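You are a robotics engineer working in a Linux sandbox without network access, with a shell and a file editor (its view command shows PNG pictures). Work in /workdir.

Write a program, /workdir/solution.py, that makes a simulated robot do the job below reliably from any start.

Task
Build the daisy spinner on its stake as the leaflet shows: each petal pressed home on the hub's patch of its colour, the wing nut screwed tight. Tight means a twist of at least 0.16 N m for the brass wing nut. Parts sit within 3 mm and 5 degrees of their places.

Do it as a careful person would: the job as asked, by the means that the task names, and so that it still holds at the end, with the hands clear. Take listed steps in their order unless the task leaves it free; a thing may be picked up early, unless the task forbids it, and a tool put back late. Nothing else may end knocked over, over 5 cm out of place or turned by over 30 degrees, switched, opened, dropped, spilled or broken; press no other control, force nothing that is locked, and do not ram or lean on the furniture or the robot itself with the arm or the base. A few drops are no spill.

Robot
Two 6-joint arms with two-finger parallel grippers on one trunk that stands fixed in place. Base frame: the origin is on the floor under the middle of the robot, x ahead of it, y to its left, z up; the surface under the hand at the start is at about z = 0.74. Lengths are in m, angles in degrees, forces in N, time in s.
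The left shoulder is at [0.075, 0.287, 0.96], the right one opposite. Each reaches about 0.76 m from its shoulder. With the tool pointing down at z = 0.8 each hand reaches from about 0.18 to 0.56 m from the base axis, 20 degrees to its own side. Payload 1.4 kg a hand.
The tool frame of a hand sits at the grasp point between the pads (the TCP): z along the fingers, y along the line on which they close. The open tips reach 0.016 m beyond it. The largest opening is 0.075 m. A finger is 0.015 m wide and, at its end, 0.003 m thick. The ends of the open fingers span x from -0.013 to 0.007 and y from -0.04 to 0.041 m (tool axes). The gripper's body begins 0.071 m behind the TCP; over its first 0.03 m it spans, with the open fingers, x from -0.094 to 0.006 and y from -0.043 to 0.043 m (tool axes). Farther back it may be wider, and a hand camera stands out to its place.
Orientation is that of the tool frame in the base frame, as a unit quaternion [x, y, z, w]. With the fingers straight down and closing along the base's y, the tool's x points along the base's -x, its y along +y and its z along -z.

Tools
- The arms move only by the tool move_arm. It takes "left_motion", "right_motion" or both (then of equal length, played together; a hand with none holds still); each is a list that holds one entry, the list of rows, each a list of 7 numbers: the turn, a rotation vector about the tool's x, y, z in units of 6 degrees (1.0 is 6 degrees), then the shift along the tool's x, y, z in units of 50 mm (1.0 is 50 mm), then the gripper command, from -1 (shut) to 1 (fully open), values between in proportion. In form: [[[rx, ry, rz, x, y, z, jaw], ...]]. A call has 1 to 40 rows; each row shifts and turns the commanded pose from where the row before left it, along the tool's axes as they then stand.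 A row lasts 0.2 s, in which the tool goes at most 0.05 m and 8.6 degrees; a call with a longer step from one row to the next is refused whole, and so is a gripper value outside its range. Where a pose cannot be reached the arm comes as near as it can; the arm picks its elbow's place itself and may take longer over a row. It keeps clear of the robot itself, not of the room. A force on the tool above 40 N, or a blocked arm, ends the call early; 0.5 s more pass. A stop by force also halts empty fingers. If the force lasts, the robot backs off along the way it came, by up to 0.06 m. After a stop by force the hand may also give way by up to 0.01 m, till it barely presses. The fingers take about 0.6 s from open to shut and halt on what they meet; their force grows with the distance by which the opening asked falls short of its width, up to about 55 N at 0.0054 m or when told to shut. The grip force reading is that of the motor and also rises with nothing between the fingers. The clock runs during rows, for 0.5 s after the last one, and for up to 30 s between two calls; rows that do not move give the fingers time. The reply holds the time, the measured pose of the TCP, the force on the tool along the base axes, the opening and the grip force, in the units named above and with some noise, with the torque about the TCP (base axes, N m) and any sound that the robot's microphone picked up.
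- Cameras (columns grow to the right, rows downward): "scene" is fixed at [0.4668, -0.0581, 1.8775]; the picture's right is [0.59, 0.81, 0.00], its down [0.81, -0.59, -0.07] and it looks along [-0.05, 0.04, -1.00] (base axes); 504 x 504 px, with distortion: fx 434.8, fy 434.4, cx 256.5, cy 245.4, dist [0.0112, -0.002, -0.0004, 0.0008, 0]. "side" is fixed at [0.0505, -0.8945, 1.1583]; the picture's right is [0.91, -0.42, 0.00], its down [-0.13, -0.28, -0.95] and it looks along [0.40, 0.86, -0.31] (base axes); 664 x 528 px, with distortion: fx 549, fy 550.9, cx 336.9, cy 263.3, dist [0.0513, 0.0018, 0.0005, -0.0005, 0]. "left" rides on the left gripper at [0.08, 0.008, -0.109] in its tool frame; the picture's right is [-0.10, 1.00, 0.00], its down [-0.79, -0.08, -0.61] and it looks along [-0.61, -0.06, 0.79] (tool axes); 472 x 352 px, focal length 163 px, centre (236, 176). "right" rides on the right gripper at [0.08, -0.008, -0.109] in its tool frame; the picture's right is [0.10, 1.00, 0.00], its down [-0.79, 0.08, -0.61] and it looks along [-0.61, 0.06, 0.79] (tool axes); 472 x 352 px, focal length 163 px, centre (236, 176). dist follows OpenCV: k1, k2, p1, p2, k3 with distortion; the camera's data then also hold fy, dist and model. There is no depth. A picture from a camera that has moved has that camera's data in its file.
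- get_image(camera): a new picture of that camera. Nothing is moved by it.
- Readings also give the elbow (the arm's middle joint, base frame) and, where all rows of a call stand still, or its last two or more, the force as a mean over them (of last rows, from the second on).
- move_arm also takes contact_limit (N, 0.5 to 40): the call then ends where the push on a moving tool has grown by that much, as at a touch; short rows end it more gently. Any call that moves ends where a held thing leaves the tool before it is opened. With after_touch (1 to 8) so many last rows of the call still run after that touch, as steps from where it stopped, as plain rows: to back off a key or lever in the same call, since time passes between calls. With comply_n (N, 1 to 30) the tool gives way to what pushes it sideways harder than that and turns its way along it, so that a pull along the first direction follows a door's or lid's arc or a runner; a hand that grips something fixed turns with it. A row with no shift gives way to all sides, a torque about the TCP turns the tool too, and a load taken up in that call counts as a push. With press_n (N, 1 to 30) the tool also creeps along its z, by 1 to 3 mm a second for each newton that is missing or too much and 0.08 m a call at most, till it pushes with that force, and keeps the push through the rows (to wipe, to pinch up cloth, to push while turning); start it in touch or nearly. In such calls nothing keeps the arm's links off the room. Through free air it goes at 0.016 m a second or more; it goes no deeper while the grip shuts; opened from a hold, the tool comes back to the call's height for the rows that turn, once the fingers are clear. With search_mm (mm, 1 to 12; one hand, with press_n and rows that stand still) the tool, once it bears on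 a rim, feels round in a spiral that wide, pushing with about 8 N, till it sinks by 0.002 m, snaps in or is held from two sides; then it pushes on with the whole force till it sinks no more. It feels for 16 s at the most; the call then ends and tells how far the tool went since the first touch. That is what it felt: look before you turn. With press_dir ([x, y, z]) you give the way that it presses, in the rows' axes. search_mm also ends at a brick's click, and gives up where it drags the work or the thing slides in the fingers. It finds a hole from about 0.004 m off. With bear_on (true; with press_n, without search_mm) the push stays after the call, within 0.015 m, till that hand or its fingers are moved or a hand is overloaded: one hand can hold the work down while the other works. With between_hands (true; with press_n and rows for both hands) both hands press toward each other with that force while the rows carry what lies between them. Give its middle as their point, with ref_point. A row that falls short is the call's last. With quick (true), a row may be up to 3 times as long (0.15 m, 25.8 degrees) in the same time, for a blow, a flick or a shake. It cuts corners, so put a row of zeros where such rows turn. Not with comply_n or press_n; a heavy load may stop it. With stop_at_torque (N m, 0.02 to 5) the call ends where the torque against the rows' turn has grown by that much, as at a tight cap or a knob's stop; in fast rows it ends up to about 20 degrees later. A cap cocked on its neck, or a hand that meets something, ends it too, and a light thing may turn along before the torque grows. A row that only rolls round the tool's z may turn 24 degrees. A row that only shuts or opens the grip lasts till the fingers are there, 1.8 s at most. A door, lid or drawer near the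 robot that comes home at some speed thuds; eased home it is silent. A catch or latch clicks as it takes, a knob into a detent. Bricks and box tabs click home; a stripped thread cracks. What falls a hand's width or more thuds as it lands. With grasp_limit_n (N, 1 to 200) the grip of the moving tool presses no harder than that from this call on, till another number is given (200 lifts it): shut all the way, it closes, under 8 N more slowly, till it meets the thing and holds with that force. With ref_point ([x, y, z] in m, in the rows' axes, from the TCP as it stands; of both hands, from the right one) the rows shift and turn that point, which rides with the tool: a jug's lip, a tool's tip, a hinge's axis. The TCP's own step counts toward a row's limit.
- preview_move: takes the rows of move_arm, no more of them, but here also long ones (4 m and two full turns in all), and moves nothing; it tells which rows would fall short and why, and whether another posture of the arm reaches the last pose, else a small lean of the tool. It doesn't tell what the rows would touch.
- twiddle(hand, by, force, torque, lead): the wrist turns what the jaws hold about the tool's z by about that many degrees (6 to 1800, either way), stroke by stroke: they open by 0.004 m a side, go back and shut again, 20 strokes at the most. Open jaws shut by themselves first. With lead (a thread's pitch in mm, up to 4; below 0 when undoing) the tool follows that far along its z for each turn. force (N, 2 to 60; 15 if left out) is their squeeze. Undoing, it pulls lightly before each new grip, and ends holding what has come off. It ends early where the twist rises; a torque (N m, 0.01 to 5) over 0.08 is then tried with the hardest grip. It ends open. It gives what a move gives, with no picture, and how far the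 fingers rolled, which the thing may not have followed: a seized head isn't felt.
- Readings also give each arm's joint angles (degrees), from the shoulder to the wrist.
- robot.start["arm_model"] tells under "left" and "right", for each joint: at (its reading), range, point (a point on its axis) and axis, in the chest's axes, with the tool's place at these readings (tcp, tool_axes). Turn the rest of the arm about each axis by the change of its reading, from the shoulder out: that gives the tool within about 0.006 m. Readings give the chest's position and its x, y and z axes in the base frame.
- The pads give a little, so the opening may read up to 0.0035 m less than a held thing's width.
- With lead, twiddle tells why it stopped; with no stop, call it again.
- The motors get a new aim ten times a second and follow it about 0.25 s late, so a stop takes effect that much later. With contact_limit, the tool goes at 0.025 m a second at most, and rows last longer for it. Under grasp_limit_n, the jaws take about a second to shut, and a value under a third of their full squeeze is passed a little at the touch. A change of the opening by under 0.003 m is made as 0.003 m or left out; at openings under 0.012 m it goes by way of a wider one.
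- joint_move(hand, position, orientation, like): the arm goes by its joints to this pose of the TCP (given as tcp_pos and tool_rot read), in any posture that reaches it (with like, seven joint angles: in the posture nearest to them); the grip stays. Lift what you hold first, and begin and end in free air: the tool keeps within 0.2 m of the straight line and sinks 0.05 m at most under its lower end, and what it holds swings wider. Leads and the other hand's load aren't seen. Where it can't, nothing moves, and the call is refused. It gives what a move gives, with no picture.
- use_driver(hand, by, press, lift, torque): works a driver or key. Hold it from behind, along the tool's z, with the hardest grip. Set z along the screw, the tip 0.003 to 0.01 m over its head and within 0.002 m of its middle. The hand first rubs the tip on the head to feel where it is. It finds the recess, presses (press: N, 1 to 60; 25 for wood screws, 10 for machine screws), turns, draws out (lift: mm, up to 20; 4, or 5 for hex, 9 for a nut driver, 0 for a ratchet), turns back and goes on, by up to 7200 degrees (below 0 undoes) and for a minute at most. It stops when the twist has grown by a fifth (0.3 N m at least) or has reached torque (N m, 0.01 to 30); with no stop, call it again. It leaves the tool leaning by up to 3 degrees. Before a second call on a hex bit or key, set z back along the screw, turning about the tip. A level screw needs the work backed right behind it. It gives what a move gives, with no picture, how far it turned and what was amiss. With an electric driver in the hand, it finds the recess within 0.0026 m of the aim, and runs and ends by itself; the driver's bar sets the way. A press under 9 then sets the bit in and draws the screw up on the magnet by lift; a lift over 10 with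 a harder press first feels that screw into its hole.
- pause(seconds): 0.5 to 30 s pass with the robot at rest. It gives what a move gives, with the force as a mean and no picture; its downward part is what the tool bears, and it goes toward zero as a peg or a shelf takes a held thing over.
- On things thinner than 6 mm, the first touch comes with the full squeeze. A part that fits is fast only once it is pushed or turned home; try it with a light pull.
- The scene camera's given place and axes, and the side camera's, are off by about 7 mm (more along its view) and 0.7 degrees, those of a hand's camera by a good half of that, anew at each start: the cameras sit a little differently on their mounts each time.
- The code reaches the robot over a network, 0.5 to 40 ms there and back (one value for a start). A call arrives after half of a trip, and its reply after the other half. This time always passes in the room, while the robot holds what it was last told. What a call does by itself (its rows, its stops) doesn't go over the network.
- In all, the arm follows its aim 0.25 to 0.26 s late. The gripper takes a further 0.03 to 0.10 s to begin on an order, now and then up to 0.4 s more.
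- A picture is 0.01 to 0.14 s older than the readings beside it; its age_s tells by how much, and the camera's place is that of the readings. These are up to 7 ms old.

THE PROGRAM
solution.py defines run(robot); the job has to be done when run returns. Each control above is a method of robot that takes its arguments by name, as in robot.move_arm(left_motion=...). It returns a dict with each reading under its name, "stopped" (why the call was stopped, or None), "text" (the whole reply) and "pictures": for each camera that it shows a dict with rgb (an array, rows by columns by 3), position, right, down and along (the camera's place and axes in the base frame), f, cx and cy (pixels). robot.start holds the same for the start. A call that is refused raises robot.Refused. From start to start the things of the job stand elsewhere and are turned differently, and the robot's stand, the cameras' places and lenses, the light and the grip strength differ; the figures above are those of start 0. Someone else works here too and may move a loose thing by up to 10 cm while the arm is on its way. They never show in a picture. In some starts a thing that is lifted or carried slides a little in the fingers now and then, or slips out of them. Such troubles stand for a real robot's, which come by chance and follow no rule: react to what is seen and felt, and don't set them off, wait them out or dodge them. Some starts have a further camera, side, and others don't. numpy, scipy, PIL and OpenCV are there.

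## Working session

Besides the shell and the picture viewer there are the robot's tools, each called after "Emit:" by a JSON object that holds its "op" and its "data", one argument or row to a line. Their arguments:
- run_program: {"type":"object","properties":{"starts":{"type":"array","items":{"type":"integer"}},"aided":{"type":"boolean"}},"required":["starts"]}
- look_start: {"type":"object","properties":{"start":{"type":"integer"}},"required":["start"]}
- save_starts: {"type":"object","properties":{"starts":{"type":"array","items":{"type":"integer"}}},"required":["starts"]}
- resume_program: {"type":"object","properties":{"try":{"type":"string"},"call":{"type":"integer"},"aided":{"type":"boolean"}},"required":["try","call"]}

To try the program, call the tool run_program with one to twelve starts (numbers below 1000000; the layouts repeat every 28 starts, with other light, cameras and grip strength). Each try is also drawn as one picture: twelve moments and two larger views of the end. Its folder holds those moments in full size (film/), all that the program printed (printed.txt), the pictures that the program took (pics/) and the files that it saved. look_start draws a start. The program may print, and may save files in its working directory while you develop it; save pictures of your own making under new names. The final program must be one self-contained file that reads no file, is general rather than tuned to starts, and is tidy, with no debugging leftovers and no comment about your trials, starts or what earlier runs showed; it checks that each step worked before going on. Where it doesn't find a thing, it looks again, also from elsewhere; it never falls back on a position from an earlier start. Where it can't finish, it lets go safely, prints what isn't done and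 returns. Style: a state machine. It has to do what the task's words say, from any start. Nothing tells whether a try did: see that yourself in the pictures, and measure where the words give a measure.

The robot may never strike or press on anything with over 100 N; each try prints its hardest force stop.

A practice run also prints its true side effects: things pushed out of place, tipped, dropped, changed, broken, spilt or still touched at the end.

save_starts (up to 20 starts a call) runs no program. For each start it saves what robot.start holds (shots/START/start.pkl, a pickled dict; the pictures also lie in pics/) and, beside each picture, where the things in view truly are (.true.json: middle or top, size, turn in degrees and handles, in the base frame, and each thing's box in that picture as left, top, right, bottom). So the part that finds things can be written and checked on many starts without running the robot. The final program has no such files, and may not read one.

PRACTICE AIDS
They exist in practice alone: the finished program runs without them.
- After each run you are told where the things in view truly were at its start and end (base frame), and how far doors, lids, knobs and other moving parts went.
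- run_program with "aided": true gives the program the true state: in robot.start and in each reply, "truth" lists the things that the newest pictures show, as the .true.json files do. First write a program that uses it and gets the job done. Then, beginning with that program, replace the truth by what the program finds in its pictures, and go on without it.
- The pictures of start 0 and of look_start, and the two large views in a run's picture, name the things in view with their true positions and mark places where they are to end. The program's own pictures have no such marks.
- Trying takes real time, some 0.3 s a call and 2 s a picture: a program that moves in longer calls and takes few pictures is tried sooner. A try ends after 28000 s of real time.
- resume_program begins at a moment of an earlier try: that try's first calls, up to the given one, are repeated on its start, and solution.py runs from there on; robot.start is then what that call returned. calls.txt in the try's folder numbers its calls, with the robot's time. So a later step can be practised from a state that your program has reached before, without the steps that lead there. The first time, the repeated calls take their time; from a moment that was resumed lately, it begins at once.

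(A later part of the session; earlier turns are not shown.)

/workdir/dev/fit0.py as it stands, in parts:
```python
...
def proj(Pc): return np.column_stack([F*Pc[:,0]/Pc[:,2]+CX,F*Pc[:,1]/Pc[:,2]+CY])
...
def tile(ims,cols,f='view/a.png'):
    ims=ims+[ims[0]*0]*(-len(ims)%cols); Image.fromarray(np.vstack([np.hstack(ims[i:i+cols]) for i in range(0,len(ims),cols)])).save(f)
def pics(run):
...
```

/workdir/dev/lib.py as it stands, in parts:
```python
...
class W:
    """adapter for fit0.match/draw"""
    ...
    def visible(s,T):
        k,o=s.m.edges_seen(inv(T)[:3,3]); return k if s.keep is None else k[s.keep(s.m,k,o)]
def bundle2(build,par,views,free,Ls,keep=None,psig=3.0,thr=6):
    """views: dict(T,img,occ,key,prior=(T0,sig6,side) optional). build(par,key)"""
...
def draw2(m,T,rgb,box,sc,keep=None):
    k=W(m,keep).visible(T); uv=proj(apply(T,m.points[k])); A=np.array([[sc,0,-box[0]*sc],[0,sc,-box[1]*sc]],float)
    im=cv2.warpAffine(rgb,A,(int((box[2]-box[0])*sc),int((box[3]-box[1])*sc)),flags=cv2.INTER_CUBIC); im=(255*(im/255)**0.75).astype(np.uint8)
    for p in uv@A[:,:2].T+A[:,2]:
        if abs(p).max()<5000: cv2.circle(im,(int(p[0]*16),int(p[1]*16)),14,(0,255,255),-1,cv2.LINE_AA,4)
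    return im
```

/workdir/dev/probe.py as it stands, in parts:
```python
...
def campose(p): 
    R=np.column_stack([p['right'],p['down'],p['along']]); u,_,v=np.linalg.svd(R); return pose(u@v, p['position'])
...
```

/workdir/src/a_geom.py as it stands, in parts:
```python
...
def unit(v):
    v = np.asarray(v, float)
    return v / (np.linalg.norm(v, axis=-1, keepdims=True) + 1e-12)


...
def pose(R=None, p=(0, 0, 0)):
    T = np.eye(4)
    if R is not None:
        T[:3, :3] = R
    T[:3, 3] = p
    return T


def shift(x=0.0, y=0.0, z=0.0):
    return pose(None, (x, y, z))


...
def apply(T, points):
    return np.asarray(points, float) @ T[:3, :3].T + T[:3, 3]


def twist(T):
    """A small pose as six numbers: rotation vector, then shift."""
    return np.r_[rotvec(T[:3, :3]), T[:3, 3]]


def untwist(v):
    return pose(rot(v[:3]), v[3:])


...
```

View /workdir/view/a.png

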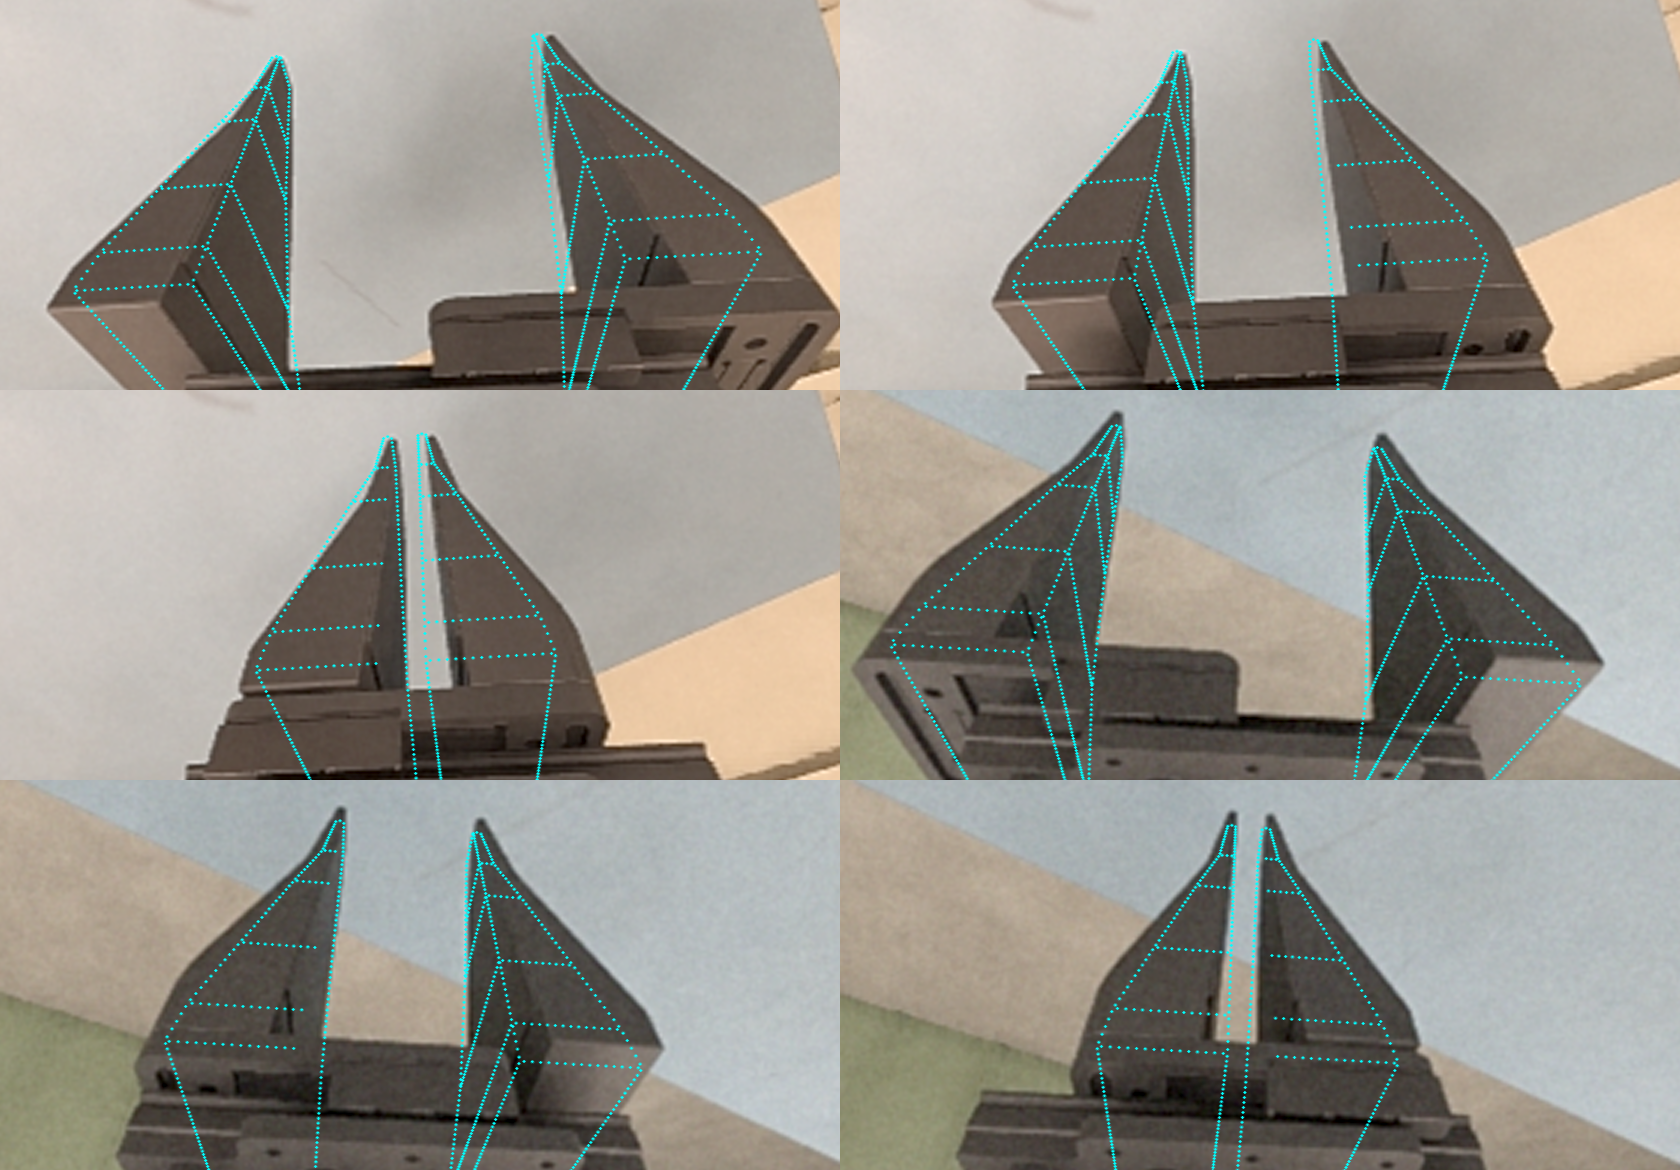

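```bash
cd /workdir; cat > dev/colstat.py <<'E'
exec(open('/workdir/dev/lib.py').read())
import json
NAMES={'red petal':'red','orange petal':'orange','yellow petal':'yellow','green petal':'green','blue petal':'blue','purple petal':'purple','daisy centre':'brown','brass wing nut':'brass','spinner stake':'stake','left petal rack':'rack','right petal rack':'rack','spinner hub':'hub'}
gx,gy=np.meshgrid(np.linspace(0.25,0.6,30),np.linspace(-0.45,0.45,60)); G=np.column_stack([gx.ravel(),gy.ravel(),np.full(gx.size,0.74)])
tabs=[]; ims=[]; data={}
for n in range(40):
    s=pickle.load(open(f'shots/{n}/start.pkl','rb'))
    for c in ('scene','left','right'):
        p=s['pictures'][c]; Pc=apply(inv(campose(p)),G); uv=(p['f']*Pc[:,:2]/Pc[:,2:]+[p['cx'],p['cy']]).round().astype(int); H,Wd=p['rgb'].shape[:2]
        ok=(uv>=0).all(1)&(uv<[Wd,H if c=='scene' else 150]).all(1); px=p['rgb'][uv[ok,1],uv[ok,0]].astype(float); px=px[(px.max(1)>80)&(px.max(1)-px.min(1)<0.35*px.max(1))]
        t=np.median(px,0); tabs.append(t)
        im=p['rgb']/t*[150,160,168]
        if n<28 and c=='scene' : ims.append(cv2.resize(np.clip(im,0,255).astype(np.uint8),(280,280),interpolation=cv2.INTER_AREA))
        hsv=cv2.cvtColor((im/255).astype(np.float32),cv2.COLOR_RGB2HSV)
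        for th in json.load(open(f'shots/{n}/pics/000_{c}.true.json'))['things']:
            if th['name'] in NAMES and 'box' in th:
                b=np.maximum(th['box'],0); q=hsv[b[1]:b[3],b[0]:b[2]].reshape(-1,3); q=q[(q[:,1]>0.3)&(q[:,2]>0.2)]
                if len(q)>20: data.setdefault(NAMES[th['name']],[]).append(q)
tabs=np.array(tabs); print('table',np.percentile(tabs,[0,10,50,90,100],axis=0).round()); print((tabs/tabs[:,1:2]).min(0),(tabs/tabs[:,1:2]).max(0))
for k,v in data.items():
    o=[]
    for q in v:
        h=(q[:,0]+30)%360-30; hist=ndimage.gaussian_filter1d(np.histogram(h,360,(-30,330))[0].astype(float),2,mode='wrap'); m=hist.argmax()-30+.5; sel=abs(h-m)<6; o.append([m,np.percentile(q[sel,1],65),np.median(q[sel,2])])
    o=np.array(o); m=np.median(o[:,0]); o=o[abs(o[:,0]-m)<14]; print(k,len(o),'h',np.percentile(o[:,0],[2,15,50,85,98]).round(),'s',np.percentile(o[:,1],[2,15,50,85,98]).round(2),'v',np.percentile(o[:,2],[2,15,50,85,98]).round(2))
tile(ims,7)
E
python3 dev/colstat.py
```

```text
table [[ 99. 106.  94.]
 [124. 135. 136.]
 [146. 155. 152.]
 [167. 173. 176.]
 [196. 213. 225.]]
[0.8244 1.     0.8545] [1.0636 1.     1.1336]
hub 85 h [20. 20. 22. 24. 28.] s [0.47 0.58 0.66 0.71 0.79] v [0.67 0.73 0.81 0.86 0.91]
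brown 106 h [18. 20. 20. 22. 24.] s [0.41 0.51 0.56 0.6  0.66] v [0.4  0.49 0.53 0.55 0.59]
red 109 h [-2.  0.  2.  2.  2.] s [0.56 0.66 0.7  0.77 0.8 ] v [0.64 0.78 0.85 0.91 0.96]
orange 108 h [20. 22. 24. 26. 29.] s [0.61 0.69 0.79 0.84 0.89] v [0.51 0.73 0.89 0.99 1.02]
yellow 108 h [42. 44. 46. 50. 54.] s [0.57 0.66 0.74 0.83 0.89] v [0.71 0.88 0.96 1.02 1.11]
green 93 h [110. 112. 114. 116. 122.] s [0.47 0.52 0.6  0.63 0.66] v [0.46 0.54 0.62 0.67 0.72]
blue 104 h [220. 222. 222. 224. 225.] s [0.41 0.53 0.6  0.64 0.69] v [0.58 0.72 0.77 0.8  0.97]
purple 91 h [276. 284. 284. 286. 288.] s [0.4  0.45 0.5  0.54 0.57] v [0.47 0.57 0.63 0.68 0.73]
brass 103 h [34. 36. 38. 42. 48.] s [0.49 0.59 0.7  0.77 0.86] v [0.37 0.47 0.6  0.77 0.95]
stake 83 h [22. 32. 34. 34. 40.] s [0.36 0.39 0.42 0.44 0.69] v [0.6  0.72 0.8  0.84 0.93]
rack 231 h [22. 22. 24. 24. 26.] s [0.5  0.58 0.61 0.68 0.71] v [0.46 0.59 0.66 0.7  0.74]
```

View /workdir/view/a.png

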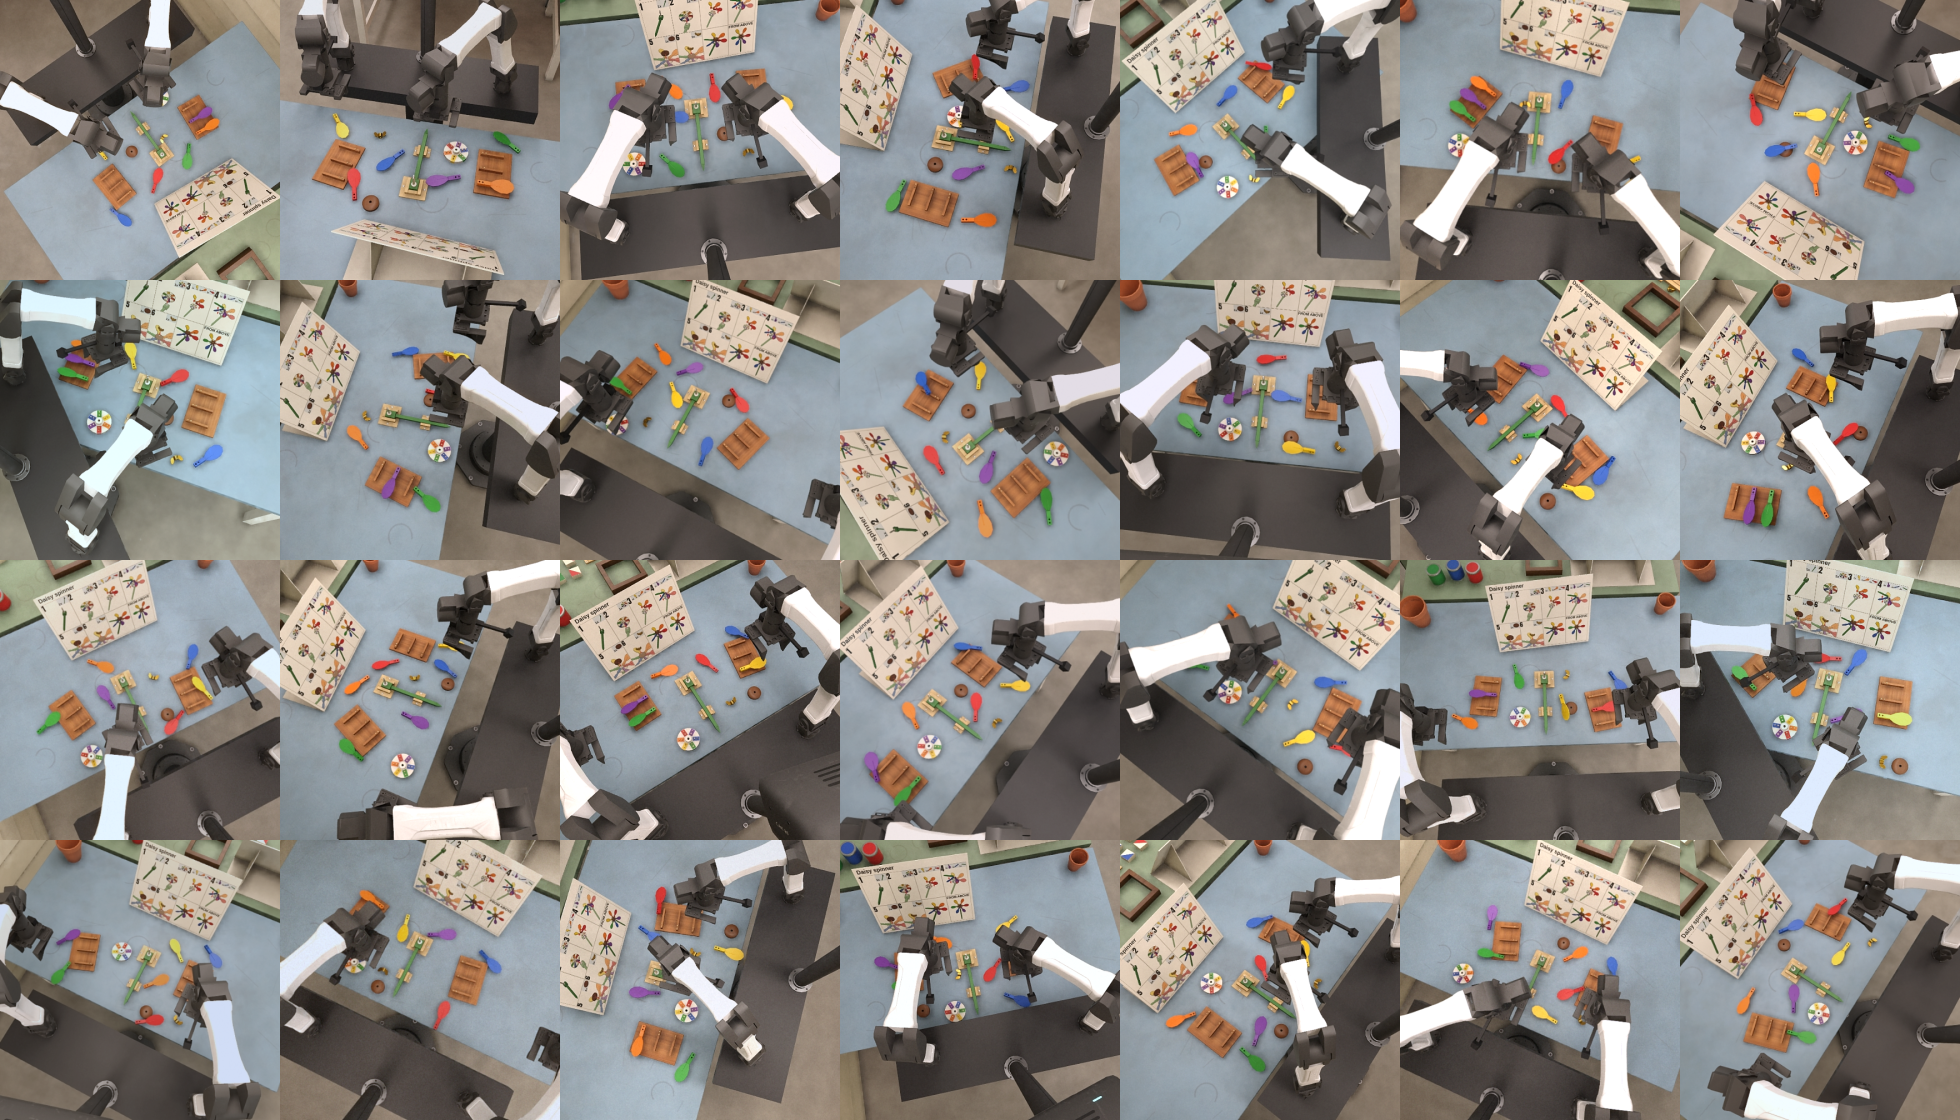

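```bash
cd /workdir
cat > src/c_shape.py <<'E'
# ------------------------------------------------------------------ shapes

def ring(radius, z, sides=24, at=(0, 0)):
    a = np.arange(sides) * 2 * math.pi / sides
    return np.column_stack([at[0] + radius * np.cos(a), at[1] + radius * np.sin(a), np.full(sides, z)])


def rectangle(x0, x1, y0, y1, z):
    return np.array([[x0, y0, z], [x1, y0, z], [x1, y1, z], [x0, y1, z]], float)


class Shape:
    """A thing made of convex pieces (given in mm), with points strung along its edges.

    A piece's paint names its colour; '' is any colour, and None means that
    its edges are not looked for.
    """

    def __init__(self):
        self.pieces, self.corners, self.lines, self.patches = [], [], [], []

    def loft(self, *sections, paint=None):
        """Pieces between polygons that follow each other."""
        walls = []
        for A, B in zip(sections, sections[1:]):
            both = np.vstack([A, B])
            A2, B2 = np.roll(A, -1, 0), np.roll(B, -1, 0)
            caps = [np.cross(Q - Q.mean(0), np.roll(Q, -1, 0) - Q.mean(0)).sum(0) for Q in (A, B)]
            normals = unit(np.vstack([np.cross(B2 - A, B - A2), caps]))
            middles = np.vstack([(A + B + A2 + B2) / 4, A.mean(0), B.mean(0)])
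            normals *= np.sign(np.sum(normals * (middles - both.mean(0)), 1))[:, None]
            self.pieces.append(np.column_stack([normals, (normals @ both.T).max(1) * MM]))
            self.corners.append(both * MM)
            self.patches.append((both * MM, paint))
            walls.append(normals)
        if paint is not None:
            count = len(sections[0])
            faces = [[walls[0][-2]] * count] + walls + [[walls[-1][-1]] * count]
            for k, Q in enumerate(sections):
                for i in range(count):
                    edges = [(Q[(i + 1) % count], faces[k + 1][i])]
                    edges += [(sections[k - 1][i], faces[k][(i - 1) % count])] if k else []
                    for end, face in edges:
                        self.lines.append((Q[i], end, faces[k][i], face, faces[k][i] + face, paint, False))
        return self

    def box(self, x0, x1, y0, y1, z0, z1, paint=None):
        return self.loft(rectangle(x0, x1, y0, y1, z0), rectangle(x0, x1, y0, y1, z1), paint=paint)

    def drum(self, radius, z0, z1, sides=24, at=(0, 0), paint=None):
        return self.loft(ring(radius, z0, sides, at), ring(radius, z1, sides, at), paint=paint)

    def mark(self, polygon, paint='', normal=Z):
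        """The outline of a patch or a hole on a face."""
        self.patches.append((polygon * MM, paint))
        for a, b in zip(polygon, np.roll(polygon, -1, 0)):
            self.lines.append((a, b, normal, normal, (a + b) / 2 - polygon.mean(0), paint, True))
        return self

    def done(self, spacing=1.5):
        self.planes = np.vstack(self.pieces)
        self.starts = np.cumsum([0] + [len(p) for p in self.pieces[:-1]])
        corners = np.vstack(self.corners)
        self.middle = (corners.min(0) + corners.max(0)) / 2
        self.radius = np.linalg.norm(corners - self.middle, axis=1).max()
        if self.lines:
            a, b, *rest = (np.array(column) for column in zip(*self.lines))
            counts = np.maximum(1, np.round(np.linalg.norm(b - a, axis=1) / spacing)).astype(int)
            line = np.repeat(np.arange(len(a)), counts)
            part = np.concatenate([(np.arange(k) + 0.5) / k for k in counts])[:, None]
            self.points, self.along = (a[line] + (b - a)[line] * part) * MM, unit(b - a)[line]
            self.n1, self.n2, self.outward, self.paints, self.marked = (column[line] for column in rest)
            self.creased = np.sum(self.n1 * self.n2, 1) < 0.6
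        return self

    def distance(self, points):
        """How far points lie outside of the shape at least (below 0: inside)."""
        beyond = points @ self.planes[:, :3].T - self.planes[:, 3]
        return np.maximum.reduceat(beyond, self.starts, axis=1).min(1)

    def hides(self, eye, points, grown=-0.05 * MM, skin=0.4 * MM):
        """Which points the shape hides from the eye."""
        rays = points - eye
        length = np.linalg.norm(rays, axis=1)
        rays /= length[:, None]
        hidden = np.zeros(len(points), bool)
        near = np.linalg.norm(np.cross(rays, self.middle - eye), axis=1) < self.radius + grown
        if near.any():
            slope = (rays[near] @ self.planes[:, :3].T).astype(np.float32) + np.float32(1e-12)
            at = (self.planes[:, 3] + grown - self.planes[:, :3] @ eye).astype(np.float32) / slope
            enter = np.maximum.reduceat(np.where(slope < 0, at, 0), self.starts, axis=1)
            leave = np.minimum.reduceat(np.where(slope > 0, at, 9), self.starts, axis=1)
            hidden[near] = ((enter < leave) & (enter < length[near, None] - skin)).any(1)
        return hidden

    def edges_seen(self, eye):
        """The edge points that show from the eye, and which of them bound a colour."""
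        view = unit(eye - self.points)
        f1, f2 = np.sum(view * self.n1, 1), np.sum(view * self.n2, 1)
        outline = (f1 > 0) != (f2 > 0)
        k = np.flatnonzero(outline | ((f1 > 0.15) & (f2 > 0.15) & (self.creased | self.marked)))
        k = k[~self.hides(eye, self.points[k])]
        return k, (outline | self.marked)[k] & (self.paints[k] != '')


E
cat > dev/calfinger.py <<'E'
exec(open('/workdir/dev/lib.py').read())
par=dict(z0=16,f0=6.5,b0=-5,t0=2.2,i0=0, z1=0,f1=6.5,b1=-15,t1=4,i1=0, z2=-14,f2=6.5,b2=-24,t2=9,i2=0.5, z3=-36,f3=6.5,b3=-44,t3=17,i3=1, z4=-52,f4=6.5,b4=-75,t4=23,i4=2, z5=-65,f5=6.5,b5=-92,t5=24,i5=2)
def build(p,w):
    m=Shape()
    for s in (-1,1): m.loft(*[rectangle(p[f'b{i}'],p['f0']+p.get('fs',0)*(16-p[f'z{i}'])/50,s*(w/2+p[f'i{i}']),s*(w/2+p[f't{i}']),p[f'z{i}']) for i in range(6)],paint='dark')
    return m
par['fs']=0
keep=lambda m,k,o: o&(m.points[k,2]>np.where(m.points[k,0]>0,-0.058,-0.03))
PP=pics('runs/007_start1'); views=[]
def prior(h): return lambda T: twist(inv(TC[h])@inv(T))/np.r_[[0.3*DEG]*3,[0.003]*3]
def coarse(v,h):
    m=build(par,v['key']).done(); g=v['img'].max(2); k=W(m,keep).visible(v['T']); best=(-1e9,None)
    uv=proj(apply(v['T'],m.points[k])); n=unit(proj(apply(v['T'],m.points[k]+1e-4*m.outward[k]))-uv); t=unit(proj(apply(v['T'],m.points[k]+1e-4*m.along[k]))-uv); nn=t[:,::-1]*[1,-1]; nn*=np.sign(np.sum(nn*n,1))[:,None]
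    for dx in np.arange(-9,9.1,1.5):
      for dy in np.arange(-9,9.1,1.5):
        for dz in (-6,-3,0,3,6):
            T=shift(dx*MM,dy*MM,dz*MM)@v['T']; u=proj(apply(T,m.points[k])); a=(u+1.5*nn).round().astype(int); b=(u-1.5*nn).round().astype(int)
            s=np.clip(g[a[:,1],a[:,0]]-g[b[:,1],b[:,0]],-20,50).mean()
            if s>best[0]: best=(s,T)
    v['T']=best[1]; return best[0]
for n in (187,189,191,193,195,208,211,213,215,217):
    p=PP[n]; h=p['cam']; views.append(dict(T=inv(TC[h]),img=p['img'],rgb=p['rgb'],key=round(p['reading'][h+'_gripper_width']*1000,1),group=h,prior=prior(h),h=h))
    if n in (187,208): coarse(views[-1],h); T0=views[-1]['T']
    views[-1]['T']=T0
for n in range(2,30):
    s=pickle.load(open(f'shots/{n}/start.pkl','rb'))
    for h in SIDES:
        p=s['pictures'][h]; v=dict(T=inv(TC[h]),img=p['rgb'].astype(np.float32),rgb=p['rgb'],key=75.0,prior=prior(h),h=h)
        if coarse(v,h)>25: views.append(v)
print(len(views))
free=['t0','t1','t2','t3','t4','t5','i1','i2','i3','i4','b0','b1','b2','b3','fs','z1','z2','z4']
bundle2(build,par,views,free,(3,2,2,1.5,1.5),keep)
E=np.array([twist(inv(TC[v['h']])@inv(v['T'])) for v in views[10:]]); hs=np.array([v['h'] for v in views[10:]])
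for h in SIDES: print(h,np.degrees(E[hs==h,:3].mean(0)).round(2),(E[hs==h,3:].mean(0)*1000).round(2),np.degrees(E[hs==h,:3].std(0)).round(2),(E[hs==h,3:].std(0)*1000).round(2))
D=np.array([twist(TC[v['h']]@v['T']) for v in views[10:]]); print('tool frame',np.degrees(D[:,:3].mean(0)).round(2),(D[:,3:].mean(0)*1000).round(2),(D[:,3:].std(0)*1000).round(2))
for i in (0,5): print(twist(inv(views[i]['T'])).round(5))
pickle.dump(par,open('dev/finger.pkl','wb'))
tile([draw2(build(par,v['key']).done(),v['T'],v['rgb'],(110,140,370,250),3.2,keep) for v in [views[i] for i in (0,4,5,8,12,13,20,21)]],2)
E
time python3 dev/calfinger.py
```

```text
66
t0=2.64(0.03) t1=4.95(0.09) t2=7.46(0.05) t3=18.02(0.08) t4=23.34(0.07) t5=23.45(0.11) i1=0.14(0.04) i2=0.91(0.05) i3=2.33(0.08) i4=1.77(0.09) b0=-4.13(0.12) b1=-16.52(0.41) b2=-28.88(0.24) b3=-51.04(0.39) fs=0.15(0.08) z1=3.11(0.46) z2=-10.76(0.13) z4=-49.04(0.12)
med res [0.05 0.07 0.08 0.09 0.15]
left [-0.01 -0.07 -0.04] [ 0.52 -0.34 -0.99] [0.21 0.13 0.24] [1.77 2.41 4.26]
right [0.02 0.04 0.01] [-0.36 -1.33  0.1 ] [0.25 0.18 0.21] [2.54 2.15 4.66]
tool frame [-0.02 -0.01  0.  ] [-0.91 -0.03 -0.17] [2.97 2.41 4.08]
[-0.4895 -0.5447  1.6027  0.0779  0.006  -0.1056]
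[-0.5296 -0.4887  1.4214  0.0771 -0.0074 -0.111 ]
real	0m7.562s
user	0m7.336s
sys	0m0.372s
```

View /workdir/view/a.png

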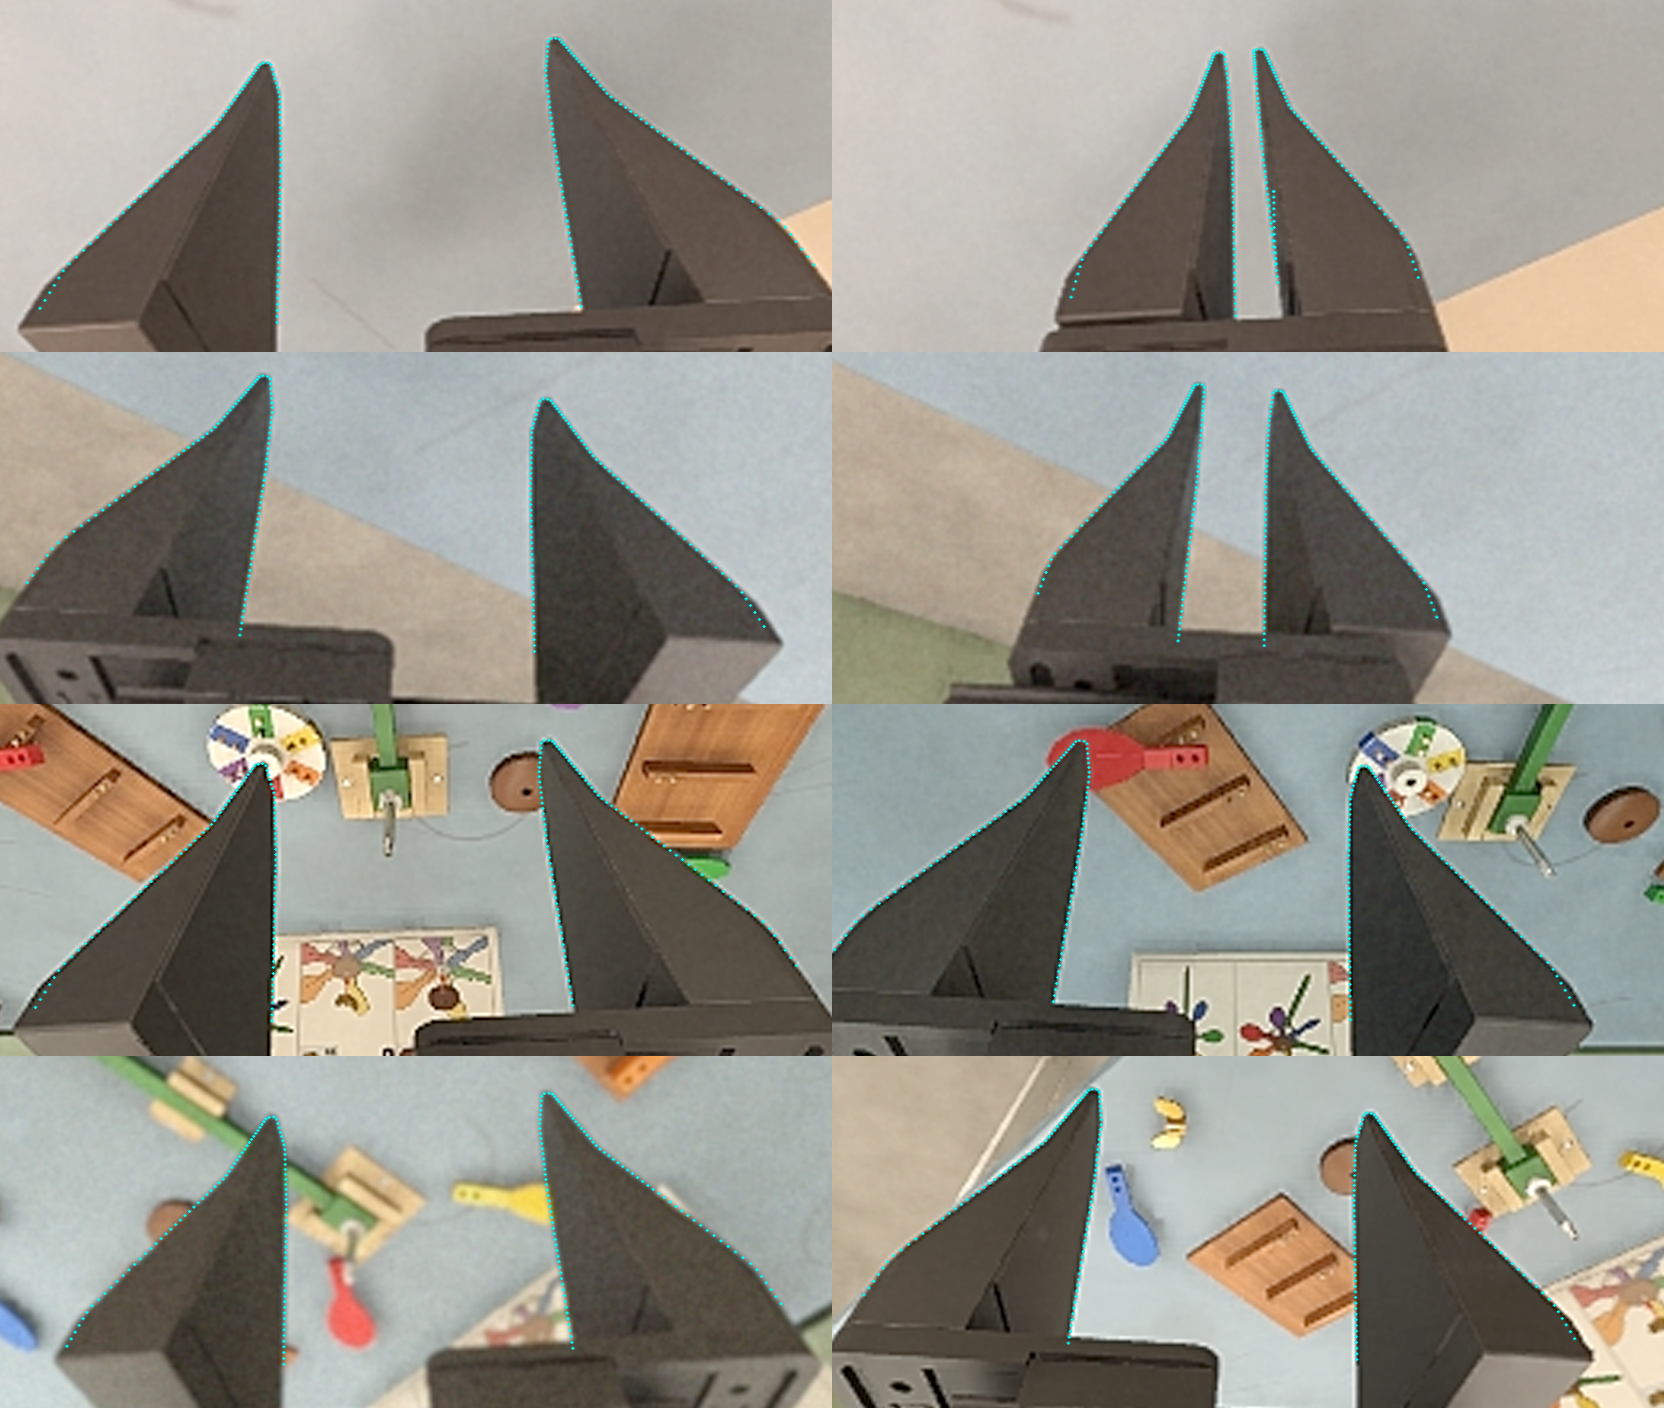

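```bash
cd /workdir; cat > dev/calnut.py <<'E'
exec(open('/workdir/dev/lib.py').read())
PP=pics('runs/005_start1')
par=dict(r=7,h=13,rh=2.5,th=1.3,ax=6,az=2,bx=13,bz=2,cx=20,cz=10,dx=23,dz=21,ex=20,ez=25,fx=12,fz=21.5,gx=6,gz=12)
def build(p,key):
    m=Shape(); m.drum(p['r'],0,p['h'],24,paint='brass'); o=np.array([(p[c+'x'],p[c+'z']) for c in 'abcdefg'])
    for s in (-1,1): m.loft(*[np.column_stack([s*o[:,0],np.full(len(o),k*p['th']),o[:,1]]) for k in (-1,1)],paint='brass')
    return m
m=build(par,0).done(1.0); keep=lambda m,k,o:o&(m.distance(m.points[k]+0.0006*unit(m.outward[k]))>0)
def sil(T):
    im=np.zeros((352,472),np.uint8)
    for c in m.corners: cv2.fillConvexPoly(im,cv2.convexHull((proj(apply(T,c))*16).astype(np.int32)),1,8,4)
    return im>0
from scipy.optimize import minimize
views=[]
for n,uv in ((94,(227,73)),(97,(240,129)),(101,(239,61)),(106,(238,86)),(112,(253,54)),(121,(225,150))):
    p=PP[n]; hsv=cv2.cvtColor(p['rgb'],cv2.COLOR_RGB2HSV); mk=((hsv[...,1]>80)&(hsv[...,0]<35))|(hsv[...,2]>205)|(hsv[...,2]<50); l,_=ndimage.label(ndimage.binary_closing(mk)); sub=l[uv[1]-12:uv[1]+12,uv[0]-12:uv[0]+12]; mk=l==np.bincount(sub[sub>0]).argmax(); best=None
    for f in (0,180):
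        T=inv(p['C'])@pose(rot(Z*(-73+f)*DEG)@rot(X*90*DEG),(0.28,-0.118,0.748))@shift(z=-0.0125)
        for it in range(4):
            a=np.argwhere(sil(T)).mean(0); b=np.argwhere(mk).mean(0); T=shift((b[1]-a[1])/F*T[2,3],(b[0]-a[0])/F*T[2,3])@T
        g=lambda x:T@untwist(x*[.05,.05,.05,.002,.002,.002])
        r=minimize(lambda x:(sil(g(x))^mk).sum()/mk.sum()+0.002*x@x,np.zeros(6),method='Nelder-Mead',options=dict(initial_simplex=np.vstack([np.zeros(6),np.eye(6)*1.5]),maxfev=400))
        if best is None or r.fun<best[0]: best=(r.fun,g(r.x),f)
    print(n,best[0],best[2]); views.append(dict(T=best[1],img=p['img'],rgb=p['rgb'],n=n))
bundle2(build,par,views,[k for k in par if k not in ('rh','dx','th')],(3,2,2,1.5,1.5),keep)
bundle2(build,par,views,[k for k in par if k not in ('rh','dx')],(1.5,1.5,1.2),keep)
for v in views: Wd=PP[v['n']]['C']@v['T']; print(v['n'],Rotation.from_matrix(Wd[:3,:3]).as_euler('ZYX',degrees=True).round(1),Wd[:3,3])
ims=[]
for v in views:
    c=proj(apply(v['T'],[[0,0,0.012]]))[0]; h=163*0.032/v['T'][2,3]; ims.append(cv2.resize(draw2(build(par,0).done(0.7),v['T'],v['rgb'],(c[0]-h,c[1]-h,c[0]+h,c[1]+h),500/2/h),(500,500)))
par2=dict(r=28,h=10,r1=20,h1=13,r2=10,h2=15.3,h3=16,rh=3.8)
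def build2(p,key):
    m=Shape(); m.loft(ring(p['r'],0,48),ring(p['r'],p['h'],48),ring(p['r1'],p['h1'],48),ring(p['r2'],p['h2'],48),ring(p['rh'],p['h3'],48),paint='brown'); m.mark(ring(p['rh'],p['h3'],16)); return m
views=[]
for n,uv in ((135,(232,149)),(140,(236,85)),(142,(239,39))):
    p=PP[n]; T=inv(p['C'])@shift(0.557,-0.079,0.74); a=proj(apply(T,[[0,0,0.008]]))[0]; T=shift((uv[0]-a[0])/F*T[2,3],(uv[1]-a[1])/F*T[2,3])@T
    views.append(dict(T=T,img=p['img'],rgb=p['rgb']))
bundle2(build2,par2,views,['rh'],(6,4,3,2)); bundle2(build2,par2,views,['rh','h','h3'],(3,2,2,1.5))
for v in views:
    c=proj(apply(v['T'],[[0,0,0.012]]))[0]; h=163*0.04/v['T'][2,3]; ims.append(cv2.resize(draw2(build2(par2,0).done(0.7),v['T'],v['rgb'],(c[0]-h,c[1]-h,c[0]+h,c[1]+h),500/2/h),(500,500)))
tile(ims,3)
E
time python3 dev/calnut.py
```

```text
94 0.08664340776615231 0
97 0.09349877463633485 0
101 0.097754733204912 0
106 0.09597438757864266 0
112 0.11534033728312658 0
121 0.09429817895099155 0
r=8.48(0.06) h=13.34(0.14) ax=5.89(2.39) az=3.23(0.30) bx=15.15(0.15) bz=2.40(0.13) cx=20.03(0.14) cz=8.11(0.24) dz=20.20(0.16) ex=19.33(0.11) ez=24.80(0.12) fx=12.88(0.15) fz=21.24(0.18) gx=7.79(1.09) gz=11.24(2.13)
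med res [0.12 0.13 0.14 0.15 0.15]
r=8.45(0.07) h=13.38(0.14) th=1.24(0.22) ax=5.88(2.39) az=3.22(0.31) bx=15.17(0.16) bz=2.41(0.14) cx=20.02(0.15) cz=8.12(0.26) dz=20.25(0.17) ex=19.36(0.12) ez=24.82(0.13) fx=12.82(0.16) fz=21.23(0.19) gx=7.80(1.08) gz=11.23(2.14)
med res [0.12 0.13 0.14 0.14 0.15]
94 [-72.7  -0.8  92.2] [ 0.2863 -0.1161  0.7433]
97 [-73.   -1.1  81.7] [ 0.288  -0.1161  0.7391]
101 [-72.4  -2.1  85.4] [ 0.2909 -0.1218  0.7418]
106 [-72.8   0.5  89.7] [ 0.2883 -0.113   0.7396]
112 [-72.8  -2.9  93.1] [ 0.2965 -0.1225  0.7422]
121 [-72.5  -1.7  90.5] [ 0.2847 -0.1213  0.7456]
rh=0.05(0.08)
med res [0.14 0.27 0.4  0.43 0.45]
rh=0.00(0.08) h=9.15(0.24) h3=17.23(0.33)
med res [0.12 0.24 0.35 0.39 0.44]
real	0m3.066s
user	0m3.083s
sys	0m0.159s
```

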